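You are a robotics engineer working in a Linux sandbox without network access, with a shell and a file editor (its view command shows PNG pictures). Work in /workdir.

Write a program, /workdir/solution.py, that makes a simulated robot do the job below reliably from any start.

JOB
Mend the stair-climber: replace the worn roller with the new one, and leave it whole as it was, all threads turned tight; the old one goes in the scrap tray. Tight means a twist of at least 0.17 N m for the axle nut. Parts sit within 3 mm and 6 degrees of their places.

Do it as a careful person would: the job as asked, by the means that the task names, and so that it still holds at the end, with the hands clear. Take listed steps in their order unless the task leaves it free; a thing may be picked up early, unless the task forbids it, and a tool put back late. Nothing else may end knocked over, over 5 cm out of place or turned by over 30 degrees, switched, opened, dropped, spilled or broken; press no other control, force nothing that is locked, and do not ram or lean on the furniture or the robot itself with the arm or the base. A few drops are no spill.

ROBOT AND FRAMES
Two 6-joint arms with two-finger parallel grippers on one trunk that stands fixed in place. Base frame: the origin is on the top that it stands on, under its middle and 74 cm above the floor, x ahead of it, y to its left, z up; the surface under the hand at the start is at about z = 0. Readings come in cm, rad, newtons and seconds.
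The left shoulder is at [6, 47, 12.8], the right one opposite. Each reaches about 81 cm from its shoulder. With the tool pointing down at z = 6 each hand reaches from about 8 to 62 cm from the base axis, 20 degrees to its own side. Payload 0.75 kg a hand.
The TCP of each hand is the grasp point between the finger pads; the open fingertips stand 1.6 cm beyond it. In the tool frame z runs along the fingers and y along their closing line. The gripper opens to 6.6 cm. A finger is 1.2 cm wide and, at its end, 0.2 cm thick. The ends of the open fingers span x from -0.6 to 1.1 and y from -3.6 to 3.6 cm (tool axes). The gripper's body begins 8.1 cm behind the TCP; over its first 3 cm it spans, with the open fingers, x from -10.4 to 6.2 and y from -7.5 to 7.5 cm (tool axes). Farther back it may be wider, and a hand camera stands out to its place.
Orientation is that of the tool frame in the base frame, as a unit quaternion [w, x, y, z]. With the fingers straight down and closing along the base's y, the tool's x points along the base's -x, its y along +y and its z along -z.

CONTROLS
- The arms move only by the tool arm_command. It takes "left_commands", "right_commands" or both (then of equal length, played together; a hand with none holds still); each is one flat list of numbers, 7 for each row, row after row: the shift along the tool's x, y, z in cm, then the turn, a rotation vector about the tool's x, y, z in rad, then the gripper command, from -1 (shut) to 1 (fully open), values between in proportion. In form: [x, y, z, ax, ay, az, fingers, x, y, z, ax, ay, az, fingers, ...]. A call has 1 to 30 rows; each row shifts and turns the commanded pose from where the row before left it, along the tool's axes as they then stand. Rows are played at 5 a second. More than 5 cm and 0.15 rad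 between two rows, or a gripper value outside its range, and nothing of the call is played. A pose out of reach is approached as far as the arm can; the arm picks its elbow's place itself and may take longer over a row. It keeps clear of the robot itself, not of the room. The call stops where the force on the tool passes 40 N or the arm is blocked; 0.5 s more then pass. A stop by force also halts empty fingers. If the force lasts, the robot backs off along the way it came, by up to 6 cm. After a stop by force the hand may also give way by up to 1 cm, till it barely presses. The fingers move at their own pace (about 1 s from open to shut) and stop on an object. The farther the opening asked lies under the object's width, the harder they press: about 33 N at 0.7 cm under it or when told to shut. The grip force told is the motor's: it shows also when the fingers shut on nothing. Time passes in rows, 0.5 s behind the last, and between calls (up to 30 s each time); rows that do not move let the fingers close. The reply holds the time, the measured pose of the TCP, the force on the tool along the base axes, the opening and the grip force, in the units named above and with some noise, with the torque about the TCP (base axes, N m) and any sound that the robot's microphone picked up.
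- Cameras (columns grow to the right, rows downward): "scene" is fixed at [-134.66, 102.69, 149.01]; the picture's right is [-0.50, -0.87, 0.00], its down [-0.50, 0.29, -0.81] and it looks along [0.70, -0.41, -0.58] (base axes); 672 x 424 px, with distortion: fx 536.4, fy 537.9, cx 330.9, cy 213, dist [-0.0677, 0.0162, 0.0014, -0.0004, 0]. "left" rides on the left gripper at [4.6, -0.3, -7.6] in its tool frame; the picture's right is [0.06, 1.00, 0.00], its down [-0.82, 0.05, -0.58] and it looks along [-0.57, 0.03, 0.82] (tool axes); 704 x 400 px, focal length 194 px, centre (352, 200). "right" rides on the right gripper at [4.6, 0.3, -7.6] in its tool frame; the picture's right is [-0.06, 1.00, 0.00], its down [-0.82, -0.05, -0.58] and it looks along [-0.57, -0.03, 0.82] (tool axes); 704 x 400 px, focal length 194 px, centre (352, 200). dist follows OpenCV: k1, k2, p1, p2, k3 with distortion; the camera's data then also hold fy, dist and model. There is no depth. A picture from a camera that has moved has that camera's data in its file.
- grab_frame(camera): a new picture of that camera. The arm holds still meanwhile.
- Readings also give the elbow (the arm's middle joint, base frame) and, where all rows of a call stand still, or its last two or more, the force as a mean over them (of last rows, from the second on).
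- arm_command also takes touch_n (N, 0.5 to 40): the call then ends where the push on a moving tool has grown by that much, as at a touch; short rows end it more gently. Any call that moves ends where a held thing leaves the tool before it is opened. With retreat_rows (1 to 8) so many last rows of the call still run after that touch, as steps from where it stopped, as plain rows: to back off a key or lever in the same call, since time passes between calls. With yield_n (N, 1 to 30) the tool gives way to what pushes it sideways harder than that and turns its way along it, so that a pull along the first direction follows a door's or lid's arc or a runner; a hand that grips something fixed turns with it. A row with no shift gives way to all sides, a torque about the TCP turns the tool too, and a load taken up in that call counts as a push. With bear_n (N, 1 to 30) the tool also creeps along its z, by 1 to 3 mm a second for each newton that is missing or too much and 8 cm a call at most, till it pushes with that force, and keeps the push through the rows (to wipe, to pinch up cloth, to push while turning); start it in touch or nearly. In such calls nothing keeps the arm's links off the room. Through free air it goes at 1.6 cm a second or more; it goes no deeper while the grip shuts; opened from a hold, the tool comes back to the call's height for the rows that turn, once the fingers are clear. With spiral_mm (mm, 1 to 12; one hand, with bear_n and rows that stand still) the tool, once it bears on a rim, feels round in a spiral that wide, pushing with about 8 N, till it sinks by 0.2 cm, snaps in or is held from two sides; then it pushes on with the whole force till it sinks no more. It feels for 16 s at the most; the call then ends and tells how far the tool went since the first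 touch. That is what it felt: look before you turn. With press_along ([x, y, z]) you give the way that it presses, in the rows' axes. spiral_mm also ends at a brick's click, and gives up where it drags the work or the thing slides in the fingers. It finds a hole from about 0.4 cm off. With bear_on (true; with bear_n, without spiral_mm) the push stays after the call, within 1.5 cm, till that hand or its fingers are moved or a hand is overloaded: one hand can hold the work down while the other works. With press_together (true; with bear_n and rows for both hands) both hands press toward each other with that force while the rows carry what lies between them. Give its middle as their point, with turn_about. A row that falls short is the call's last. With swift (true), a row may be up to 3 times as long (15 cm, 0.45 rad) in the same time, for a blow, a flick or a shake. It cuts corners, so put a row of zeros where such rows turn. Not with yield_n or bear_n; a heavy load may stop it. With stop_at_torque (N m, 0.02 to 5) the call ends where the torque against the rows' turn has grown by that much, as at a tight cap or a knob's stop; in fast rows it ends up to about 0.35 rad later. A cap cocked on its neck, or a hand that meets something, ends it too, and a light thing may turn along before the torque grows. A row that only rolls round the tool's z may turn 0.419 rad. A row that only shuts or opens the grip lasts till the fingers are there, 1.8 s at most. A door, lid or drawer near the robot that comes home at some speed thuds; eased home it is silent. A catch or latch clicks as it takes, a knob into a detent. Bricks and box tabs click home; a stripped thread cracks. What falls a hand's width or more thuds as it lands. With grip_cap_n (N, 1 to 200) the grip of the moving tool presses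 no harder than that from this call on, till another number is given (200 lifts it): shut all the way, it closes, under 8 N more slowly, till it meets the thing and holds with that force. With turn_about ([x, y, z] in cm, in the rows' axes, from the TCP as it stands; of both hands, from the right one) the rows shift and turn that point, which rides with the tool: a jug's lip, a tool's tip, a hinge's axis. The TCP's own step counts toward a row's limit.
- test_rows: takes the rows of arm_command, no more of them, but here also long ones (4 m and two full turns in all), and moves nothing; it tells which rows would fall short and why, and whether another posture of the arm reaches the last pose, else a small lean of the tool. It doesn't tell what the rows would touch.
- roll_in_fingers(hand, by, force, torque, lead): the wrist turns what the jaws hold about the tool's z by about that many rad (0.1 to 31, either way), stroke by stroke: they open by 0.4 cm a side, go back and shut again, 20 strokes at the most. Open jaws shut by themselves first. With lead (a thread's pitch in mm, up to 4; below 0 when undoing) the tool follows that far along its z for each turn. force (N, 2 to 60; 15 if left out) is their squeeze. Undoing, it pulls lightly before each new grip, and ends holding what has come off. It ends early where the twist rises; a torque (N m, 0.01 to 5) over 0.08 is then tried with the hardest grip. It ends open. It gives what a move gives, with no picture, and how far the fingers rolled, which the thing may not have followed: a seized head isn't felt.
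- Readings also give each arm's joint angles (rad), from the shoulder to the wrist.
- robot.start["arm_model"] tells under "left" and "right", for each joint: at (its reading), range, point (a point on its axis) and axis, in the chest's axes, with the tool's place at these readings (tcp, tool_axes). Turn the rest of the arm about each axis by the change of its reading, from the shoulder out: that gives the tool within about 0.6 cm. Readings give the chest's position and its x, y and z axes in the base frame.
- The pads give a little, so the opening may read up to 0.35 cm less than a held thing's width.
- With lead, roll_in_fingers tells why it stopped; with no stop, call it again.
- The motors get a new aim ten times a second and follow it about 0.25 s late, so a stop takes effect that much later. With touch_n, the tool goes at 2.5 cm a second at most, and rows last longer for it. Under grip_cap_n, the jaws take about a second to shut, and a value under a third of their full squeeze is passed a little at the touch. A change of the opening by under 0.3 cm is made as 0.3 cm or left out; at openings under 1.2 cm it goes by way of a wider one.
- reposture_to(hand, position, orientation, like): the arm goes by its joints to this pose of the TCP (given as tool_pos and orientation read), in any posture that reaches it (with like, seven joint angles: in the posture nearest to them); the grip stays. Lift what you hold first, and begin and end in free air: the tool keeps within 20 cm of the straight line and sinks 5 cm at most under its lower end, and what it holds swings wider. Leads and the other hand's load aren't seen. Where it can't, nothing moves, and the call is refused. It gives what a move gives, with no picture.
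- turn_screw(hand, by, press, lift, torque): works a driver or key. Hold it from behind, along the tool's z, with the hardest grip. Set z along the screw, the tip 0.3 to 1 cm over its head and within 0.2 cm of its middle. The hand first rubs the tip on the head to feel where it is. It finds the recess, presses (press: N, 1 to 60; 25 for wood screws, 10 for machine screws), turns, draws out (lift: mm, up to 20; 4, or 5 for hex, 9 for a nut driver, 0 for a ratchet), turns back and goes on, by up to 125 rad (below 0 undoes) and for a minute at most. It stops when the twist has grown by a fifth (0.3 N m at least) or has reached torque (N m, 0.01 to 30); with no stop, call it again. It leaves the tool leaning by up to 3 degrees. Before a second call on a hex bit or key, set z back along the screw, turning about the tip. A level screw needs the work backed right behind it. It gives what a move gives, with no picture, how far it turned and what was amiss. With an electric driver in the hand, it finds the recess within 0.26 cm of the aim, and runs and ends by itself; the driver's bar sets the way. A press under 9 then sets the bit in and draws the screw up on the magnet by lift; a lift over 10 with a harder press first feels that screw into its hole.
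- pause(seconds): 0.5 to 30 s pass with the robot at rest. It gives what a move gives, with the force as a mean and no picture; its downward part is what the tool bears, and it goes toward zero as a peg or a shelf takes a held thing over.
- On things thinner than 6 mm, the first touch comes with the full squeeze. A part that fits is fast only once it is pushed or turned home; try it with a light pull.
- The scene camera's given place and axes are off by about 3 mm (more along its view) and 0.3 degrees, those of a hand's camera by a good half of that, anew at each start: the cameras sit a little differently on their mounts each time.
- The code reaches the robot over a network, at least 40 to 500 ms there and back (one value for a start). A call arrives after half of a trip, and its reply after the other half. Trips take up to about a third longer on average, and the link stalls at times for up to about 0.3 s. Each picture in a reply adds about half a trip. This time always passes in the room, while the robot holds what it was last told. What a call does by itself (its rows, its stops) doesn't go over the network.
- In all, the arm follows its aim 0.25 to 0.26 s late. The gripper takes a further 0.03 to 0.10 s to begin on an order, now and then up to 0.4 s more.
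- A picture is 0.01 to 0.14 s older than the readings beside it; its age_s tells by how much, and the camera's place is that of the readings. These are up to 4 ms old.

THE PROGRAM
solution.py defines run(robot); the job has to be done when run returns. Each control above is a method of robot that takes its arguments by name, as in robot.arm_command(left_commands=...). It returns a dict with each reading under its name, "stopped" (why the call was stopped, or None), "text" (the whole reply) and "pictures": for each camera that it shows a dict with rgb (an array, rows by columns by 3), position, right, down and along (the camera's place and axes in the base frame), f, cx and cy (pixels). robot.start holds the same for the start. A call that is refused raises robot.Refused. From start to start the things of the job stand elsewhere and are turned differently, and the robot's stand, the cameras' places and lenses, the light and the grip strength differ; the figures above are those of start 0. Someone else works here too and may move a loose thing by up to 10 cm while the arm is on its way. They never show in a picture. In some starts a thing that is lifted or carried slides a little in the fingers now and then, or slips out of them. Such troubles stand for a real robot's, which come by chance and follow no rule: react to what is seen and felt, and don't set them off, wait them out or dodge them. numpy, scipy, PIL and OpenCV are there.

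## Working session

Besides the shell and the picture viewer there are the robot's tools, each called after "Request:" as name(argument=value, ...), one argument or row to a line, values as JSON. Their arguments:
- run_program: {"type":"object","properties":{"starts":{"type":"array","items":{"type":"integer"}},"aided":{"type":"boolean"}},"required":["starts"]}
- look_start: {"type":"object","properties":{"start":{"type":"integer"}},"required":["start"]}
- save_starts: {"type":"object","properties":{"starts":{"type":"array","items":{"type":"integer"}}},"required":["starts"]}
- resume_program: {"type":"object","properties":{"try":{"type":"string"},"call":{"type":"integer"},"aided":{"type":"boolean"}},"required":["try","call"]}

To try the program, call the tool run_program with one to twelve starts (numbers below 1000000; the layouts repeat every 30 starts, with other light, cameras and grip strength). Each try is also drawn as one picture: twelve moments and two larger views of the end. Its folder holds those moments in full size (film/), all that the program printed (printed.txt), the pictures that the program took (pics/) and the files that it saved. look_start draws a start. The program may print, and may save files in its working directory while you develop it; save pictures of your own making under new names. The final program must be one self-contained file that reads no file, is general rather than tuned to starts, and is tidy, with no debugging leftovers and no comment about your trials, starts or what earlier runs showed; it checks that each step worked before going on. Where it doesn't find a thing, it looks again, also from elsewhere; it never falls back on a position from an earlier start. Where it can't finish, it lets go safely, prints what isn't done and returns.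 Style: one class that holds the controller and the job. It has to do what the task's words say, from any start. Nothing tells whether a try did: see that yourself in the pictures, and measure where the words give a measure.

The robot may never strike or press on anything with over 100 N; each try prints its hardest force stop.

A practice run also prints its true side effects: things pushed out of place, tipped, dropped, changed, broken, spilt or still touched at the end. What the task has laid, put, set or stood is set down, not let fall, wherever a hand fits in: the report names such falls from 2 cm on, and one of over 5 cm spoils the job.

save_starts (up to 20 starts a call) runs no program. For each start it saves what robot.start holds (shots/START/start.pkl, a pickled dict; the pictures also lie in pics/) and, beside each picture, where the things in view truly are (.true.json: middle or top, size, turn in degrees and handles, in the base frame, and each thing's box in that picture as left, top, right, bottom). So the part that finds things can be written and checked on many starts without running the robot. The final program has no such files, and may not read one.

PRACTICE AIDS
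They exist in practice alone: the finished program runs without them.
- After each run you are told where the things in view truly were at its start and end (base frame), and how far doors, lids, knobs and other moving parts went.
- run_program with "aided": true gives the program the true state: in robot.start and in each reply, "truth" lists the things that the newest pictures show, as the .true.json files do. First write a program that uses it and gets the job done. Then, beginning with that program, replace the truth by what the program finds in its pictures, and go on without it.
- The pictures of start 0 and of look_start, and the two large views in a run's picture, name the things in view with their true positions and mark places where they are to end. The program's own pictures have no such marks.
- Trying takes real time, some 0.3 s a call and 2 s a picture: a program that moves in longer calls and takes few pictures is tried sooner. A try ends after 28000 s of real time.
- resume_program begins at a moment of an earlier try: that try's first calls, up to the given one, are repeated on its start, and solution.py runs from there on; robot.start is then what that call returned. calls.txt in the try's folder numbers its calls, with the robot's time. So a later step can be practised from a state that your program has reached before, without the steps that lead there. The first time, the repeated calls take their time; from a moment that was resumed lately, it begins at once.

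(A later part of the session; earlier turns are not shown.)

```bash
cd /workdir && wc -l dev/main.py dev/wrap.py && ls runs | tail -5
```

```text
 1570 dev/main.py
   88 dev/wrap.py
 1658 total
026_start48
026_start49
026_start50
026_start51
026_start52
```

```bash
cd /workdir && sed -n 1,420p dev/main.py
```

```text
"""Mend the stair-climber: swap its worn roller for the new one and build it up again.

The right hand does the work. Its camera matches a model of the climber to the edges in each picture; that
tells where the hand truly is, and from many such sightings the arm's own errors are learnt. Lengths are in
cm, angles in rad and poses are 4 x 4 matrices. A part's own frame lies in the middle of its underside.
"""
import re
from functools import partial
from types import SimpleNamespace as Data

import cv2
import numpy as np
from scipy import ndimage
from scipy.spatial import cKDTree
from scipy.spatial.transform import Rotation

JOINTS = [0, 1, 3, 4, 5, 6]                                     # the readings' joints that move
SLACK = np.array([3.0, 15.0, 7.0, 4.0, 4.0, 4.5]) * 1e-3        # how far friction lets each trail its aim
STIFFNESS = np.array([50, 120, 200, 50, 40, 10])                # N m per rad
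TIP = 1.6                                                       # from the TCP to the fingertips
OPEN = 6.6
SAFE = 15.0                                                     # height of the TCP that clears the climber
THREAD = 34.5                                                   # a nut's way from tight to free
TWIST = 0.29                                                    # N m for the nuts, well above the 0.17 asked
WOOD = np.array([1.16, 1.0, 0.7])                               # the table's hue under neutral light

# seat: height of the underside on the climber; hold: height of the fingertips over the underside;
# pin: top of what the part slides on; edge: where that pin first fills the part's bore.
PARTS = {
    "cap": Data(seat=9.3, radius=1.4, height=1.8, hold=0.4, pin=10.15, edge=10.15, colour="red"),
    "collar": Data(seat=8.2, radius=1.52, height=1.0, hold=0.35, pin=10.15, edge=10.15, colour="pale"),
    "nut": Data(seat=7.2, radius=1.18, height=1.6, hold=0.6, pin=7.8, edge=7.8, colour="yellow"),
    "plate": Data(seat=6.7, radius=1.66, height=1.5, hold=0.75, pin=10.15, edge=10.15, colour="blue"),
    "spacer": Data(seat=5.7, radius=1.05, height=1.0, hold=0.25, pin=7.8, edge=6.7, colour="brass"),
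    "roller": Data(seat=3.7, radius=2.78, height=2.0, hold=0.5, pin=7.8, edge=6.7, colour="orange"),
    "worn": Data(seat=3.7, radius=2.78, height=2.0, hold=0.5, pin=7.8, edge=6.7, colour="grey"),
}
TAKE_OFF = ["cap", "collar", "nut0", "nut1", "nut2", "plate", "spacer", "worn"]
PUT_ON = ["roller", "spacer", "plate", "nut0", "nut1", "nut2", "collar", "cap"]
AXLES = [5.2 * np.array([np.cos(a), np.sin(a)]) for a in np.radians([0, 120, 240])]
TRAY = Data(length=8.5, width=6.0, height=3.0, floor=0.4)       # half its length and width
CELL = 0.5
TABLE = np.stack(np.meshgrid(np.arange(-14, 52, CELL), np.arange(-56, 42, CELL), [0.0], indexing="ij"), -1)[:, :, 0]
LOOKOUTS = [((20, -9, 26), 1.0), ((19, -22, 26), 0.0), ((15, -18, 26), 3.0), ((15, -2, 22), -0.2),
            ((27, -30, 29), 0.3), ((26, -8, 24), 1.8), ((12, -12, 24), 1.4), ((27, -36, 24), 1.9),
            ((7, -22, 22), 1.6)]
WAYPOINTS = [(18, -17, SAFE), (16, -4, SAFE), (13, -27, SAFE)]
MAST = [(5, 4), (3.3, 10), (1.7, 14), (1.7, 19), (1.7, 24), (1.7, 29), (1.7, 40)]       # radius at each height


def frame(position=(0, 0, 0), turn=(0, 0, 0)):
    pose = np.eye(4)
    pose[:3, :3] = Rotation.from_rotvec(turn).as_matrix()
    pose[:3, 3] = position
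    return pose


def frame_of(position, axes):
    return frame(position, Rotation.from_matrix(np.transpose(axes)).as_rotvec())


def turn_of(pose):
    return Rotation.from_matrix(pose[:3, :3]).as_rotvec()


def yaw_of(pose):
    return np.arctan2(pose[1, 0], pose[0, 0])


def wrap(angle):
    return (angle + np.pi) % (2 * np.pi) - np.pi


def inv(pose):
    return np.linalg.inv(pose)


def apply(pose, points):
    return np.asarray(points) @ pose[:3, :3].T + pose[:3, 3]


def gap(goal, pose):
    return np.r_[goal[:3, 3] - pose[:3, 3], turn_of(goal @ inv(pose))]


def apart(a, b):
    """Distance seen from above."""
    return np.linalg.norm(np.asarray(a)[..., :2] - np.asarray(b)[..., :2], axis=-1)


def raised(pose, rise):
    return frame((0, 0, rise)) @ pose


def downward(position, yaw, lean=0.0):
    """Tool pose with the fingers down and the camera looking along yaw; they point that way by the lean."""
    return frame(position, (0, 0, yaw)) @ np.diag([-1.0, 1.0, -1.0, 1.0]) @ frame(turn=(0, -lean, 0))


def ramp(x, low, high):
    return np.clip((x - low) / (high - low), 0, 1)


def disc(radius):
    steps = np.arange(-int(radius), int(radius) + 1)
    return np.hypot(steps, steps[:, None]) <= radius


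def lathe(profile, centre=(0, 0), sides=40):
    a = np.arange(sides) * 2 * np.pi / sides
    return np.vstack([np.c_[centre[0] + r * np.cos(a), centre[1] + r * np.sin(a), np.full(sides, z)]
                      for r, z in profile])


def box(x, y, z):
    return np.array([[a, b, c] for a in x for b in y for c in z], float)


def placed(pose, shapes):
    return [(apply(pose, cloud), colour, solid) for cloud, colour, solid in shapes]


def kind_of(name):
    return name.rstrip("012")


def likeness(colour, rgb):
    """How far each pixel is of that colour, from 0 to 1; None for "any"."""
    r, g, b = rgb[..., 0], rgb[..., 1], rgb[..., 2]
    top = np.maximum(np.maximum(r, g), b) + 8
    warm, gold = (r - g) / top, (g - b) / top
    rules = {
        "red": lambda: ramp(warm, 0.25, 0.45) * ramp(gold, 0.16, 0.06),
        "ruddy": lambda: ramp(warm, 0.22, 0.38) * ramp(gold, 0.34, 0.24),
        "orange": lambda: ramp(warm, 0.16, 0.28) * ramp(gold, 0.06, 0.16),
        "yellow": lambda: np.maximum(ramp(gold, 0.3, 0.44) * ramp(warm, 0.32, 0.22),
                                     0.7 * ramp(np.minimum(r, g), 244, 252)),
        "brass": lambda: ramp(warm + gold, 0.45, 0.65) * ramp(warm, 0.42, 0.32),
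        "pale": lambda: ramp(abs(warm + gold), 0.28, 0.1) * ramp(top, 50, 90),
        "grey": lambda: ramp(abs(warm + gold), 0.33, 0.22) * ramp(top, 252, 235),
        "blue": lambda: ramp(warm + gold, 0.1, -0.15),
        "dark": lambda: ramp(top, 150, 70),
        "wood": lambda: (ramp(gold, 0.08, 0.14) * ramp(gold, 0.38, 0.32) * ramp(warm, 0.26, 0.2) * ramp(top, 70, 90)),
    }
    return rules[colour]() if colour in rules else None


class Mender:
    """The arm's controller, its sight and the job. A step that goes wrong raises RuntimeError."""

    def __init__(self, robot):
        self.robot, self.reading, self.rested = robot, robot.start, True
        self.site = self.worn = self.tray = self.bare = self.plate_place = self.held = None
        self.walls = self.mast = np.vstack([lathe([(r, z)], (-0.15 * z, 0), 16) for r, z in MAST])
        self.berth = 1.0                    # the robot refuses poses close to its mast
        self.cap_is_fast = True
        self.star = np.eye(4)               # the star has some play on its stand, which is at self.site
        self.mounted = set(TAKE_OFF)
        self.tight = {"nut0", "nut1", "nut2"}
        self.thread = dict.fromkeys(self.tight, THREAD)     # how far each nut is turned on
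        self.loose = {}                     # poses of the parts on the table
        self.wood = 1e4 * WOOD              # sum of the table's pixels seen so far
        self.use_arm("left")

    # ---------------------------------------------------------------- kinematics

    def use_arm(self, hand):
        start = self.robot.start
        model = start["arm_model"][hand]
        chest = frame_of(start["chest position"], start["chest axes"])
        axes = np.array(model["axis"])[JOINTS] @ chest[:3, :3].T
        self.hand, self.opening = hand, OPEN
        self.chain = Data(at=np.array(model["at"])[JOINTS], limits=np.array(model["range"])[JOINTS],
                          points=apply(chest, np.array(model["point"])[JOINTS]),
                          axes=axes / np.linalg.norm(axes, axis=1, keepdims=True),
                          tool=chest @ frame_of(model["tcp"], model["tool_axes"]))
        self.errors, self.fix, self.sightings = np.zeros(8), np.eye(4), []
        self.way, self.bias = np.zeros(6), np.zeros(6)
        self.q = self.read_joints(start)
        self.command = self.q.copy()
        picture = start["pictures"][hand]
        camera = frame_of(picture["position"], [picture[k] for k in ("right", "down", "along")])
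        self.given_mount = self.mount = inv(self.forward(self.q)[0]) @ camera

    def forward(self, q):
        """The tool's pose as the robot reckons it, and its Jacobian."""
        chain = self.chain
        turns = Rotation.from_rotvec(chain.axes * (q - chain.at)[:, None]).as_matrix()
        pose, points, axes = np.eye(4), [], []
        for turn, point, axis in zip(turns, chain.points, chain.axes):
            points.append(apply(pose, point))
            axes.append(pose[:3, :3] @ axis)
            step = np.eye(4)
            step[:3, :3], step[:3, 3] = turn, point - turn @ point
            pose = pose @ step
        pose = pose @ chain.tool
        return pose, np.vstack([np.cross(axes, pose[:3, 3] - points).T, np.transpose(axes)])

    def modelled(self, q, errors):
        """The same with six joint offsets and the sag of shoulder and elbow."""
        jacobian = self.forward(q)[1]
        q = q + errors[:6]
        q[1:3] -= errors[6:] * jacobian[2, 1:3] / 35
        return self.forward(q)

    def tool_pose(self, q=None):
        return self.fix @ self.modelled(self.q if q is None else q, self.errors)[0]

    def solve(self, goal, q):
        """Joint angles for this pose near q, or None. All but the wrist's roll are within their ranges."""
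        goal, (low, high) = inv(self.fix) @ goal, self.chain.limits.T
        for _ in range(25):
            pose, jacobian = self.modelled(q, self.errors)
            step = np.linalg.lstsq(jacobian, gap(goal, pose), rcond=None)[0]
            q = q + step * min(1, 0.4 / max(abs(step).max(), 1e-9))
            if abs(step).max() < 5e-5:
                return q if ((q > low + 0.05) & (q < high - 0.05))[:5].all() else None
        return None

    def bearing(self, point):
        """The direction from the shoulder: the yaw at which the wrist is not rolled."""
        x, y, _ = point - self.chain.points[0]
        return np.arctan2(y, x)

    def posture(self, goal):
        """Joint angles for this pose with the elbow up, or None."""
        bearing = self.bearing(goal[:3, 3])
        q = self.solve(goal, np.array([bearing, 0, 1.5, 0, 1.5, bearing - yaw_of(goal) + np.pi]))
        return None if q is None or abs(wrap(q[5])) > 3.03 else np.r_[q[:5], wrap(q[5])]

    def reaches(self, goal):
        q = self.posture(goal)
        return q is not None and q[2] > 0.35 and abs(q[5]) < 2.9

    def read_joints(self, reading):
        """The joint angles, made finer by the tool's pose in the same reading."""
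        q = np.array(reading[self.hand + "_joint angles"])[JOINTS]
        pose, jacobian = self.forward(q)
        told = frame(reading[self.hand + "_tool_pos"],
                     Rotation.from_quat(np.roll(reading[self.hand + "_orientation"], -1)).as_rotvec())
        weight = 1 / np.array([0.012] * 3 + [8e-4] * 3)
        rows = np.vstack([np.eye(6) / 8e-4, jacobian * weight[:, None]])
        return q + np.linalg.lstsq(rows, np.r_[np.zeros(6), gap(told, pose) * weight], rcond=None)[0]

    # -------------------------------------------------------------------- motion

    def width(self):
        return self.reading[self.hand + "_width"]

    def load(self):
        return self.reading[self.hand + "_wrist_force"][2]

    def twist(self):
        return self.reading[self.hand + "_torque"][2]

    def row(self, shift=(0, 0, 0), turn=(0, 0, 0)):
        return [float(v) for v in (*shift, *turn, 2 * self.opening / OPEN - 1)]

    def send(self, rows, **options):
        """Plays rows. A stop is a trouble unless an option asked for it."""
        self.rested = not any(rows[-1][:6])
        for k in range(0, len(rows), 30):
            self.reading = self.robot.arm_command(**{self.hand + "_commands": sum(rows[k:k + 30], [])}, **options)
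            self.q = self.read_joints(self.reading)
            text = self.reading["text"]
            for sound in re.findall("snap|click|pop", "".join(re.findall("heard:.*", text))):
                self.cap_is_fast = sound != "pop"
            if self.reading["stopped"] or "out of reach" in text:
                self.command, self.way = self.q + self.bias, np.zeros(6)
                self.berth += 0.4 * ("robot's body" in text)
                if options and self.reading["stopped"]:
                    return
                raise RuntimeError((self.reading["stopped"] or "the arm fell short").split(" (the")[0])

    def play(self, commands=(), rest=1):
        """Leads the arm's aim through these joint angles."""
        rows, last = [], self.forward(self.command)[0]
        for command in commands:
            pose = self.forward(command)[0]
            step = inv(last) @ pose
            turn = turn_of(step)
            count = int(max(np.linalg.norm(step[:3, 3]) / 4.8, np.linalg.norm(turn) / 0.145)) + 1
            rows += [self.row(apply(frame(turn=-turn * k / count), step[:3, 3] / count), turn / count)
                     for k in range(count)]
            last, self.command = pose, command
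        self.send(rows + [self.row()] * rest)

    def jaws(self, opening):
        self.opening = min(opening, OPEN)
        self.play(rest=2)

    def roll(self, angle, **options):
        """Turns the wrist alone to this angle."""
        turn = angle - self.command[5]
        count = int(abs(turn) / 0.41) + 1
        self.command = np.r_[self.command[:5], angle]
        self.send([self.row(turn=(0, 0, turn / count))] * count, **options)

    def route(self, q, goals, pace):
        """Joint angles from q along straight ways through these poses, with the wrist rolling as its range allows."""
        path = [q]
        for goal in goals:
            start, roll, end = self.tool_pose(path[-1]), path[-1][5], self.posture(goal)
            if end is None:
                raise RuntimeError("a pose is out of reach")
            shift, turn = np.split(gap(goal, start), 2)
            count = int(max(np.linalg.norm(shift) / pace, np.linalg.norm(turn) / 0.135, abs(end[5] - roll) / 0.135)) + 1
            for share in np.r_[np.arange(1, count), count - 0.2, count] / count:
                pose = frame(turn=turn * share) @ start
                pose[:3, 3] = start[:3, 3] + shift * share
                q = self.solve(pose, q)
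                if q is None:
                    raise RuntimeError("a way is out of reach")
                path.append(np.r_[q[:5], roll + share * (end[5] - roll)])
            q = path[-1]
        return path[1:]

    def move(self, *goals, pace=3.0, rest=1, free=True):
        """Goes through these poses, with each joint's aim ahead of it by its friction."""
        commands, lead, turning, moved = [], self.command - self.q, self.q.copy(), np.zeros(6, bool)
        for q in self.route(self.q, goals, pace):
            going = abs(q - turning) > 0.003
            self.way[going] = np.sign(q - turning)[going]
            turning[going], moved = q[going], moved | going
            lead = np.where(going, self.bias + self.way * SLACK, lead)
            commands.append(q + lead)
        self.play(commands, rest)
        if np.linalg.norm(gap(goals[-1], self.tool_pose()) * [1, 1, 1, 15, 15, 15]) > 3:
            self.relax()
            raise RuntimeError("the hand has not followed")
        if free:
            self.bias[moved] += 0.5 * (self.command - self.q - self.way * SLACK - self.bias)[moved]

    def above(self, pose, height):
        """The same pose at this height, drawn in toward the shoulder as far as reach demands."""
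        bearing = self.bearing(pose[:3, 3])
        poses = [frame((-draw * np.cos(bearing), -draw * np.sin(bearing), height - pose[2, 3])) @ pose
                 for draw in range(8)]
        return next((high for high in poses if (q := self.posture(high)) is not None and q[2] > 0.3), poses[0])

    def rise(self, height=SAFE, pace=3.0):
        here = self.tool_pose()
        if here[2, 3] < height - 0.6:
            self.move(self.above(here, height), pace=pace, rest=0, free=False)

    def squeeze(self, goals):
        """How much room is wanting, summed along the way through these poses."""
        load = apply(self.held.pose, self.points(self.shapes(self.held.name))) if self.held else np.zeros((0, 3))
        try:
            path = self.route(self.q, goals, 3.0)
        except RuntimeError:
            return np.inf
        return sum(max(3 - self.room(self.tool_pose(q), self.width(), self.walls, load), 0) ** 2 for q in path)

    def travel(self, goal):
        """Goes up, across above the climber and down; by way of an open place where the straight way is tight."""
        self.rise()
        self.fix = np.eye(4)
        way = [self.above(goal, SAFE) if goal[2, 3] < SAFE - 0.5 else goal]
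        if self.squeeze(way) > 1 and self.posture(way[0]) is not None:
            rolls = self.q[5], self.posture(way[0])[5]
            detours = [[downward(point, self.bearing(point) - roll) for roll in rolls] + way for point in WAYPOINTS]
            way = min([way] + detours, key=lambda goals: self.squeeze(goals) + 0.4 * len(goals))
        self.move(*way, *([] if way[-1] is goal else [goal]), rest=2)

    def glide(self, goal):
        """Comes down on a pose in short steps, each of which makes up for the miss of the last."""
        if self.tool_pose()[2, 3] > goal[2, 3] + 1.4:
            self.move(raised(goal, 0.9), pace=0.6, rest=0)
        for _ in range(8):
            left = self.tool_pose()[2, 3] - goal[2, 3]
            if left < 0.1:
                return
            q = self.solve(raised(goal, max(left - 0.5, 0.35 * left)), self.q)
            if q is None or self.command[1] - self.q[1] - self.bias[1] > 2.2 * SLACK[1]:
                break
            step = q - self.q
            if step[1] > 0.002:
                step[1] += 0.8 * (1 - self.way[1]) * SLACK[1]
                self.way[1] = 1
            self.play([self.command + 0.6 * step, self.command + step], rest=0)
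        if left > 0.25:
            raise RuntimeError("the hand does not get down")

    def offset(self, goal):
        """The fingertips' way to the goal, outward, sideways and up, and what each joint does to it."""
        pose, tip = self.tool_pose(), np.array([0, 0, TIP])
        jacobian = self.forward(self.q)[1]
        jacobian = jacobian[:3] + np.cross(jacobian[3:].T, pose[:3, :3] @ tip).T
        side = jacobian[:, 0] / np.linalg.norm(jacobian[:, 0])
        axes = np.array([np.cross(side, (0, 0, 1)), side, (0, 0, 1)])
        return axes @ (apply(goal, tip) - apply(pose, tip)), axes @ jacobian

    def settle(self, goal, within):
        """Nudges the fingertips over the goal with the wrist, which leaves their height alone."""
        for gain in np.linspace(1, 0.4, 7):
            miss, jacobian = self.offset(goal)
            if np.hypot(*miss[:2]) < within / np.sqrt(gain):
                return
            step = np.zeros(6)
            for axis, joint in ((0, 4), (1, 3)):
                if abs(miss[axis]) > 0.6 * within:
                    step[joint] = 0.8 * miss[axis] / jacobian[axis, joint]
            way = np.where(step, np.sign(step), self.way)
            step += 0.5 * gain * (way - self.way) * SLACK
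            self.way = way
            self.play([self.command + gain * step])

    def heave(self, rise):
        """Raises or lowers the hand by the shoulder alone, which is straight; tells how far it went."""
        command, before = self.command.copy(), self.tool_pose()[2, 3]
        self.way[1] = -np.sign(rise)
        command[1] = self.q[1] + self.bias[1] + self.way[1] * SLACK[1] + rise / self.forward(self.q)[1][2, 1]
        self.play([(self.command + command) / 2, command], rest=2)
        return self.tool_pose()[2, 3] - before

    def lift(self, rise):
        """Raises the hand a little, pulling with a few newtons at most."""
        goal = self.tool_pose()[2, 3] + rise
        self.heave(rise)
```

```bash
cd /workdir && sed -n 420,800p dev/main.py
```

```text
        self.heave(rise)
        for _ in range(4):
            left = goal - self.tool_pose()[2, 3]
            if left < 0.1:
                return
            self.play([self.command + np.eye(6)[1] * left / self.forward(self.q)[1][2, 1]], rest=2)

    def touch_down(self, most):
        """Lowers the hand till what it holds rests on something; tells whether it did."""
        floor = self.tool_pose()[2, 3] - most
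        while self.tool_pose()[2, 3] > floor:
            if self.heave(-0.35) > -0.12 and self.heave(-0.5) > -0.15 and self.bears():
                return True
        return False

    def bears(self):
        """Whether the hand, having stopped on its way down, rests on something and does not just stick by friction."""
        height = self.tool_pose()[2, 3]
        for _ in range(3):
            if self.load() > 7:
                break
            self.play([self.command + 0.005 * np.eye(6)[1]], rest=2)
            if self.tool_pose()[2, 3] < height - 0.12:
                self.bias[1] = self.command[1] - self.q[1] - SLACK[1]
                return False
        return True

    def relax(self):
        """Takes all push out of the arm, so that it stays put when the fingers let go."""
        self.way = np.zeros(6)
        self.play([self.q + self.bias], rest=0)

    def push(self, force):
        """What to add to the aim for a downward force."""
        return -force * self.forward(self.q)[1][2] / 100 / STIFFNESS

    # --------------------------------------------------------------------- sight

    def snap(self):
        if not self.rested:
            self.play()
        picture = self.robot.grab_frame(camera=self.hand)["pictures"][self.hand]
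        view = Data(image=self.balance(picture["rgb"]), f=picture["f"], q=self.q, width=self.width(),
                    centre=np.array([picture["cx"], picture["cy"]]) - 0.5, camera=self.tool_pose() @ self.mount)
        self.mask_fingers(view)
        return view

    def balance(self, rgb):
        """Takes the colour cast out of a picture by the hue of the table; white stays white."""
        pixels = rgb[::4, ::4].reshape(-1, 3).astype(float)
        r, g, b = pixels.T
        wood = (r > 120) & (r < 235) & (g > 0.7 * r) & (g < 0.95 * r) & (b > 0.58 * g) & (b < 0.8 * g)
        self.wood = self.wood + pixels[wood].sum(0)
        gains = np.minimum(WOOD * self.wood[1] / self.wood, 1.07)
        channels = [np.interp(rgb[..., k], (0, 232, 255), (0, 232 * gains[k], 255)) for k in range(3)]
        return np.dstack(channels).astype(np.float32)

    @staticmethod
    def project(view, points):
        return points[..., :2] / np.maximum(points[..., 2:], 0.3) * view.f + view.centre

    def sample(self, view, picture, points):
        """The picture's values at these points of the room, and which of them are in sight."""
        points = apply(inv(view.camera), points)
        u, v = np.moveaxis(np.round(np.clip(self.project(view, points), -9, 9999)).astype(int), -1, 0)
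        rows, columns = view.mask.shape
        seen = (points[..., 2] > 1) & (u >= 0) & (u < columns) & (v >= 0) & (v < rows)
        u, v = u * seen, v * seen
        return picture[v, u], seen & (view.mask[v, u] == 0)

    def cover(self, view, mask, points, rim):
        pixels = np.round(np.clip(self.project(view, points), -3000, 3000) * 8).astype(np.int32)
        hull = cv2.convexHull(pixels)
        cv2.fillConvexPoly(mask, hull, 1, shift=3)
        cv2.polylines(mask, [hull], True, 1, rim, shift=3)

    def hide(self, view, shapes, pose):
        for cloud, _, solid in shapes:
            if solid:
                self.cover(view, view.mask, apply(inv(view.camera) @ pose, cloud), 5)

    def mask_fingers(self, view):
        view.mask = np.zeros(view.image.shape[:2], np.uint8)
        blade = [(0.75, 0.13, 1.89), (0.75, 0.23, 1.89), (-0.29, 0.13, 1.89), (-1.6, 0.1, -5.7),
                 (1.85, 1.65, -2.9), (1.5, 0.1, -5.7), (1.0, 3.0, -5.7)]
        root = [(1.75, 1.5, -2.4), (2.0, 4.5, -2.6), (1.0, 7.0, -4.0), (-1.0, 7.0, -6.0), (-1.6, 0.1, -6.0)]
        for side in (-1, 1):
            for piece in (blade, root):
                points = (np.array(piece) + (0, view.width / 2, 0)) * (1, side, 1)
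                self.cover(view, view.mask, apply(inv(self.mount), points), 4)

    def outline(self, view, points):
        """Evenly spaced points on a convex body's outline, and the outward directions there."""
        pixels = self.project(view, points)
        hull = cv2.convexHull(pixels.astype(np.float32), returnPoints=False)[:, 0]
        hull = np.r_[hull, hull[0]]
        sides = np.diff(pixels[hull], axis=0)
        lengths = np.maximum(np.hypot(*sides.T), 1e-6)
        ends = np.r_[0, np.cumsum(lengths)]
        count = int(np.clip(ends[-1] / 2.5, 8, 400))
        along = (np.arange(count) + 0.5) * ends[-1] / count
        k = np.searchsorted(ends, along) - 1
        share, a, b = (along - ends[k]) / lengths[k], points[hull[k]], points[hull[k + 1]]
        share = share * a[:, 2] / (share * a[:, 2] + (1 - share) * b[:, 2])
        return a + share[:, None] * (b - a), (sides / lengths[:, None])[k][:, ::-1] * (1, -1)

    def visible(self, view, shapes, pose):
        """The pieces of these shapes' outlines that nothing hides."""
        mask, eye, found = view.mask.copy(), inv(pose)[:3, 3], []
        rows, columns = mask.shape
        depth = [(-round(cloud[:, 2].min(), 2), apart(cloud.mean(0), eye)) for cloud, _, _ in shapes]
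        for k in sorted(range(len(shapes)), key=depth.__getitem__):
            cloud, colour, solid = shapes[k]
            points = apply(pose, cloud)
            if points[:, 2].min() < 1 or (not solid and eye[2] - cloud[0, 2] < 0.3 * apart(eye, cloud[0])):
                continue
            if colour:
                samples, normals = self.outline(view, points)
                u, v = np.round(self.project(view, samples)).astype(int).T
                seen = (u > 2) & (u < columns - 3) & (v > 2) & (v < rows - 3)
                seen[seen] = mask[v[seen], u[seen]] == 0
                if seen.any():
                    found.append((colour, samples[seen], normals[seen], np.full(seen.sum(), k)))
            if solid:
                self.cover(view, mask, points, 3)
        return found

    @staticmethod
    def find_edges(view, pixels, normals, colour, reach):
        """How far out from each pixel the colour ends ("-colour": begins), and how clearly."""
        steps = np.arange(-reach - 2, reach + 2.01, 0.5)
        strip = 0
        for side in (-0.8, 0, 0.8):
            grid = (pixels + side * normals[:, ::-1] * (1, -1))[:, None] + steps[None, :, None] * normals[:, None]
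            strip = strip + cv2.remap(view.image, grid.astype(np.float32), None, cv2.INTER_LINEAR,
                                      borderMode=cv2.BORDER_REPLICATE) / 3
        slope, steps = np.linalg.norm(strip[:, 2:] - strip[:, :-2], axis=-1), steps[1:-1]
        response = np.minimum(slope / (0.25 * strip.mean(-1)[:, 1:-1] + 12), 1.5)
        alike = likeness(colour.lstrip("-"), strip)
        if alike is not None:
            alike = np.pad(-alike if colour[0] == "-" else alike, ((0, 0), (2, 2)), "edge")
            response *= np.clip(alike[:, :-6] - alike[:, 6:], 0, 1)
        response *= np.exp(-0.5 * (steps / (reach + 1)) ** 2)
        response[:, :3] = response[:, -3:] = 0
        each, peak = np.arange(len(pixels)), response.argmax(1)
        strength = response[each, peak]
        window = np.clip(peak[:, None] + np.arange(-2, 3), 0, len(steps) - 1)
        peak = window[each, slope[each[:, None], window].argmax(1)]
        window = np.clip(peak[:, None] + np.arange(-2, 3), 0, len(steps) - 1)
        mass = slope[each[:, None], window]
        mass = np.maximum(mass - 0.4 * mass.max(1, keepdims=True), 0) + 1e-6
        return (mass * steps[window]).sum(1) / mass.sum(1), ramp(strength, 0.1, 0.5)

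    def fit(self, view, shapes, prior, spread, reaches=(6, 4, 2, 2), riders=()):
        """Moves the shapes from the prior pose till their outlines lie on the picture's edges.

        spread is how far the prior may be off along and about its axes. Riders move along, but may also
        shift a little in the plane. The result's share is how much of the outline was found.
        """
        prior = inv(view.camera) @ prior
        pose, shift = prior, np.eye(4)
        stiffness = np.diag(1 / np.array([*spread, 0.04, 0.04, 0.012]) ** 2)
        for reach in reaches:
            found = self.visible(view, shapes + placed(shift, riders), pose)
            if not found:
                return Data(pose=view.camera @ pose, shift=shift, share=0.0, count=0)
            edges = [self.find_edges(view, self.project(view, s), n, colour, reach) for colour, s, n, _ in found]
            offsets, strength = (np.concatenate([e[k] for e in edges]) for k in (0, 1))
            samples, normals, owner = (np.concatenate([f[k] for f in found]) for k in (1, 2, 3))
            hits = self.project(view, samples) + normals * offsets[:, None]
            own, rides = apply(inv(pose), samples), owner >= len(shapes)
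            for k in range(6):
                points = apply(pose, own)
                miss = ((hits - self.project(view, points)) * normals).sum(1)
                slope = np.c_[normals, -(normals * points[:, :2]).sum(1) / points[:, 2]] * view.f / points[:, 2:]
                slope = slope @ pose[:3, :3]
                jacobian = np.c_[slope, np.cross(own, slope)]
                jacobian = np.c_[jacobian, jacobian[:, [0, 1, 5]] * rides[:, None]]
                weight = strength / (1 + (miss / max(0.7, reach * 0.6 ** k)) ** 2) ** 2
                drift = inv(prior) @ pose
                drift = np.r_[drift[:3, 3], turn_of(drift), shift[:2, 3], yaw_of(shift)]
                step = np.linalg.solve((jacobian.T * weight) @ jacobian + stiffness,
                                       (jacobian.T * weight) @ miss - stiffness @ drift)
                nudge = frame((*step[6:8], 0), (0, 0, step[8]))
                pose, shift, own[rides] = pose @ frame(step[:3], step[3:6]), nudge @ shift, apply(nudge, own[rides])
        good = (abs(miss) < 1.0) & (strength > 0.2)
        return Data(pose=view.camera @ pose, shift=shift, share=good.mean(), count=int(good.sum()))

    def calibrate_mount(self, view):
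        """Finds how the camera truly sits from the edges of the fingers."""
        lines = (((0.75, 0.23, 1.894), (1.531, 1.34, -1.5), 24), ((-0.288, 0.13, 1.894), (0.75, 0.13, 1.894), 7),
                 ((-1.302, 0.13, -4.0), (-0.288, 0.13, 1.894), 40))

        def drawn(x):
            mount = frame(x[:3]) @ self.given_mount @ frame(turn=x[3:])
            pixels, normals = [], []
            for side in (-1, 1):
                for a, b, count in lines:
                    points = (np.linspace(a, b, count + 4)[2:-2] + (0, view.width / 2, 0)) * (1, side, 1)
                    line = self.project(view, apply(inv(mount), points))
                    along = (line[-1] - line[0]) / np.linalg.norm(line[-1] - line[0])
                    pixels.append(line)
                    normals.append(np.tile(side * along[::-1] * (1, -1), (count, 1)))
            return mount, np.vstack(pixels), np.vstack(normals)

        x, stiffness = np.zeros(6), np.diag(1 / np.array([0.17] * 3 + [0.003] * 3) ** 2)
        for reach in (14, 14, 10, 6, 3, 3, 2):
            _, pixels, normals = drawn(x)
            miss, strength = self.find_edges(view, pixels, normals, "dark", reach)
            weight = 2 * strength / (1 + (miss * 3 / reach) ** 2) ** 2
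            jacobian = np.array([((drawn(x + d * 1e-3)[1] - pixels) * normals).sum(1) / 1e-3 for d in np.eye(6)]).T
            x = x + np.linalg.solve((jacobian.T * weight) @ jacobian + stiffness,
                                    (jacobian.T * weight) @ miss - stiffness @ x)
        self.mount = drawn(x)[0]
        view.camera = self.tool_pose() @ self.mount
        self.mask_fingers(view)
        return weight.mean() > 0.6

    # -------------------------------------------------------------------- shapes
    # A shape is a convex cloud of points, the colour of its outline (None: not looked for) and whether it
    # hides what is behind it.

    @staticmethod
    def shapes(name):
        kind = kind_of(name)
        if kind == "tray":
            corners = box((1 - TRAY.length, TRAY.length - 1), (1 - TRAY.width, TRAY.width - 1), (0,))
            return [(np.vstack([lathe([(0.7, 0), (1, TRAY.height - 0.2)], c, 12) for c in corners]), "ruddy", True)]
        if kind in ("roller", "worn"):
            tyre = lathe([(2.59, 0), (2.78, 0.47), (2.78, 1.53), (2.59, 2.0)])
            bore = (lathe([(0.63, 2.0)]), "any", False)
            if kind == "worn":
                return [(tyre, "any", True), bore]
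            return [(tyre, "orange", True), (lathe([(1.93, 1.9)]), "-orange", False), bore]
        if kind == "nut":
            return [(lathe([(1.18, 0.3), (1.18, 1.55), (1.13, 1.6)]), "yellow", True),
                    (lathe([(0.31, 1.6)], sides=20), "-yellow", False)]
        if kind == "cap":
            return [(lathe([(1.4, 0), (1.4, 1.43), (1.03, 1.7), (0.3, 1.8)]), "ruddy", True)]
        if kind in ("collar", "spacer"):
            radius = PARTS[kind].radius
            return [(lathe([(radius, 0), (radius, 1.0)]), "any", True), (lathe([(0.68, 1.0)]), "any", False)]
        arms = [np.vstack([lathe([(1.31, 0), (1.31, 0.5)], centre) for centre in (axle, (0, 0))]) for axle in AXLES]
        return [(lathe([(1.95, 0.02), (1.95, 0.5)]), None, True), (lathe([(1.66, 0.5), (1.66, 1.5)]), "any", True),
                (lathe([(0.68, 1.5)]), "any", False), *((arm, "blue", True) for arm in arms)]

    def seat(self, name):
        """A part's place in the frame of the climber's stand."""
        kind = kind_of(name)
        if kind in ("cap", "collar"):
            return frame((0, 0, PARTS[kind].seat))
        centre = (0, 0) if kind == "plate" else AXLES[self.worn if kind == name else int(name[-1])]
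        return self.star @ frame((*centre, PARTS[kind].seat))

    def climber(self):
        """The shapes of the stand, and of the star with what is on it now."""
        stand = [(box((-5.43, 5.43), (-5.43, 5.43), (0, 0.68)), "blue", True)]
        star = [(lathe([(1.2, 3.6), (1.2, 6.7)]), "any", True)]
        if "cap" not in self.mounted:
            foot = 9.21 if "collar" in self.mounted else 8.21 if "plate" in self.mounted else 6.71
            stand.append((lathe([(0.58, foot), (0.58, 10.0), (0.43, 10.15)]), "any", True))
        names = sorted(self.mounted)
        for k, axle in enumerate(AXLES):
            star.append((np.vstack([lathe([(1.3, 3.0), (1.3, 3.55)], c) for c in (axle, (0, 0))]), "any", True))
            if k != self.worn:
                names += [f"roller{k}", f"spacer{k}"]
            elif not self.mounted & {"worn", "roller"}:
                star += [(lathe([(0.93, 3.6), (0.93, 3.7)], axle), "-blue", True),
                         (lathe([(0.6, 3.71), (0.6, 6.6)], axle), "any", True)]
            elif "spacer" not in self.mounted:
                star.append((lathe([(0.6, 5.71), (0.6, 6.6)], axle), "any", True))
            if f"nut{k}" not in self.mounted:
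                foot = 7.21 if "plate" in self.mounted else 6.71
                star.append((lathe([(0.3, foot), (0.3, 7.72), (0.22, 7.8)], axle), "any", True))
        star = placed(self.star, star)
        for name in names:
            shapes = placed(self.seat(name), self.shapes(name))
            if kind_of(name) in ("plate", "collar", "spacer"):      # these have play of their own
                shapes = [(cloud, None, solid) for cloud, _, solid in shapes]
            (stand if name == "cap" else star).extend(shapes)
        return stand, star

    # ------------------------------------------------------------ finding things

    def sight(self, view, reaches=(6, 4, 2, 2), learn=False, guess=None):
        """Corrects the hand's pose by where the climber is seen; tells whether it was."""
        stand, star = self.climber()
        fit = self.fit(view, stand, self.site if guess is None else guess, [1, 1, 1, 0.1, 0.1, 0.1], reaches, star)
        if fit.share < 0.45 or fit.count < 70:
            return False
        camera = inv(fit.pose) @ view.camera
        if learn and fit.count > 150:
            self.sightings.append((view.q, camera @ inv(self.mount)))
            self.learn_errors()
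        view.camera, self.star = self.site @ camera, fit.shift @ self.star
        self.fix = view.camera @ inv(self.mount) @ inv(self.modelled(view.q, self.errors)[0])
        return True

    def learn_errors(self):
        """Fits the arm's errors and the climber's place to all sightings."""
        spread = np.r_[[0.05] * 6, 0.02, 0.02, 3, 3, 0.1]

        def misses(x):
            site = self.site @ frame((*x[8:10], 0), (0, 0, x[10]))
            gaps = [gap(site @ seen, self.modelled(q, x[:8])[0]) for q, seen in self.sightings]
            return np.r_[(np.array(gaps) / ([0.08] * 3 + [0.005] * 3)).ravel(), x / spread], site

        x = np.r_[self.errors, 0, 0, 0]
        for _ in range(2):
            miss = misses(x)[0]
            jacobian = np.array([(misses(x + d * 1e-4)[0] - miss) / 1e-4 for d in np.eye(11)]).T
            x -= np.linalg.lstsq(jacobian, miss, rcond=None)[0]
        self.errors, self.site = x[:8], misses(x)[1]

    def find_climber(self, view):
        """Tries each red spot as the cap, with the nuts and rollers at every turn around it."""
        alike = {c: cv2.blur(likeness(c, view.image), (3, 3)) for c in ("red", "yellow", "orange", "blue")}
        red = ((alike["red"] > 0.5) & (view.mask == 0)).astype(np.uint8)
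        _, _, sizes, centres = cv2.connectedComponentsWithStats(red)
        corners = box((-4.6, 4.6), (-4.6, 4.6), (0.68,))
        nuts = [lathe([(0.7, 8.8)], axle, 6) for axle in AXLES]
        tyres = [lathe([(2.4, 5.6)], axle, 12) for axle in AXLES]

        def share(colour, points):
            values, seen = self.sample(view, alike[colour], points)
            return (values * seen).mean()

        guesses, eye = [], view.camera[:3, 3]
        for size, centre in zip(sizes[1:, 4], centres[1:]):
            ray = view.camera[:3, :3] @ (*(centre - view.centre) / view.f, 1)
            depth = (10.4 - eye[2]) / min(ray[2], -0.05)
            if not 0.3 < size / (np.pi * (1.4 * view.f / depth) ** 2) < 3:
                continue
            for yaw in np.radians(np.arange(-180, 180, 6)):
                site = frame((eye + depth * ray) * (1, 1, 0), (0, 0, yaw))
                orange = [share("orange", apply(site, tyre)) for tyre in tyres]
                score = (sum(share("yellow", apply(site, nut)) for nut in nuts) + sum(orange) - 2 * min(orange)
                         + share("blue", apply(site, corners)))
                guesses.append((score, site, int(np.argmin(orange))))
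        best = None
        for score, site, self.worn in sorted(guesses, key=lambda guess: -guess[0])[:8]:
            fit = self.fit(view, sum(self.climber(), []), site, [1, 1, 1, 0.1, 0.1, 0.1], (8, 5, 3, 2))
            if score > 1.5 and fit.share > 0.55 and (best is None or fit.count > best[0].count):
                best = fit, site, self.worn
        if best is None:
            return False
        fit, self.site, self.worn = best
        self.sightings = []
        return self.sight(view, (3, 2), learn=True, guess=fit.pose)

    def votes(self, views, colour, points):
        """For each of these points, how many views see it, and how many of them in this colour."""
        sightings = hits = 0
        for view in views:
            alike, seen = self.sample(view, cv2.blur(likeness(colour, view.image), (3, 3)), points)
            seen &= apart(points, view.camera[:3, 3]) < 1.6 * view.camera[2, 3]
            sightings, hits = sightings + seen, hits + (seen & (alike > 0.5))
        return sightings, hits

    def map_table(self, views):
        sightings, hits = self.votes(views, "wood", TABLE)
        self.bare = ndimage.binary_opening(hits > 0.25 * sightings, disc(3))

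    def raise_walls(self):
        """Takes what is not bare table to rise as steeply as the leaflet, which faces the robot."""
        small = (apart(TABLE, self.site[:3, 3]) < 9.5) | (apart(TABLE, (0, 0)) < 7) | self.on_tray(TABLE, 1.5)
        blocked = ~ndimage.binary_closing(np.pad(self.bare | small, 3), disc(3))[3:-3, 3:-3]
        behind = np.cumsum(blocked & (TABLE[..., 0] > self.site[0, 3] + 8), axis=0)
        depth = np.maximum(ndimage.distance_transform_edt(blocked), ndimage.maximum_filter1d(behind, 11)) * CELL
        cells = np.dstack([TABLE[..., :2], 2.7 * depth])
        self.walls = np.vstack([cells[::2, ::2][((depth > 0) & (depth < 11))[::2, ::2]], self.mast])

    def on_tray(self, points, margin):
        points = abs(apply(inv(self.tray), points))
        return (points[..., 0] < TRAY.length + margin) & (points[..., 1] < TRAY.width + margin)

    def find_tray(self, views):
        sightings, hits = self.votes(views, "red", TABLE + (0, 0, 1.5))
        patches, count = ndimage.label(ndimage.binary_opening(hits > 0.4 * sightings, disc(2)))
        for k in range(1, count + 1):
            cells = TABLE[patches == k]
```

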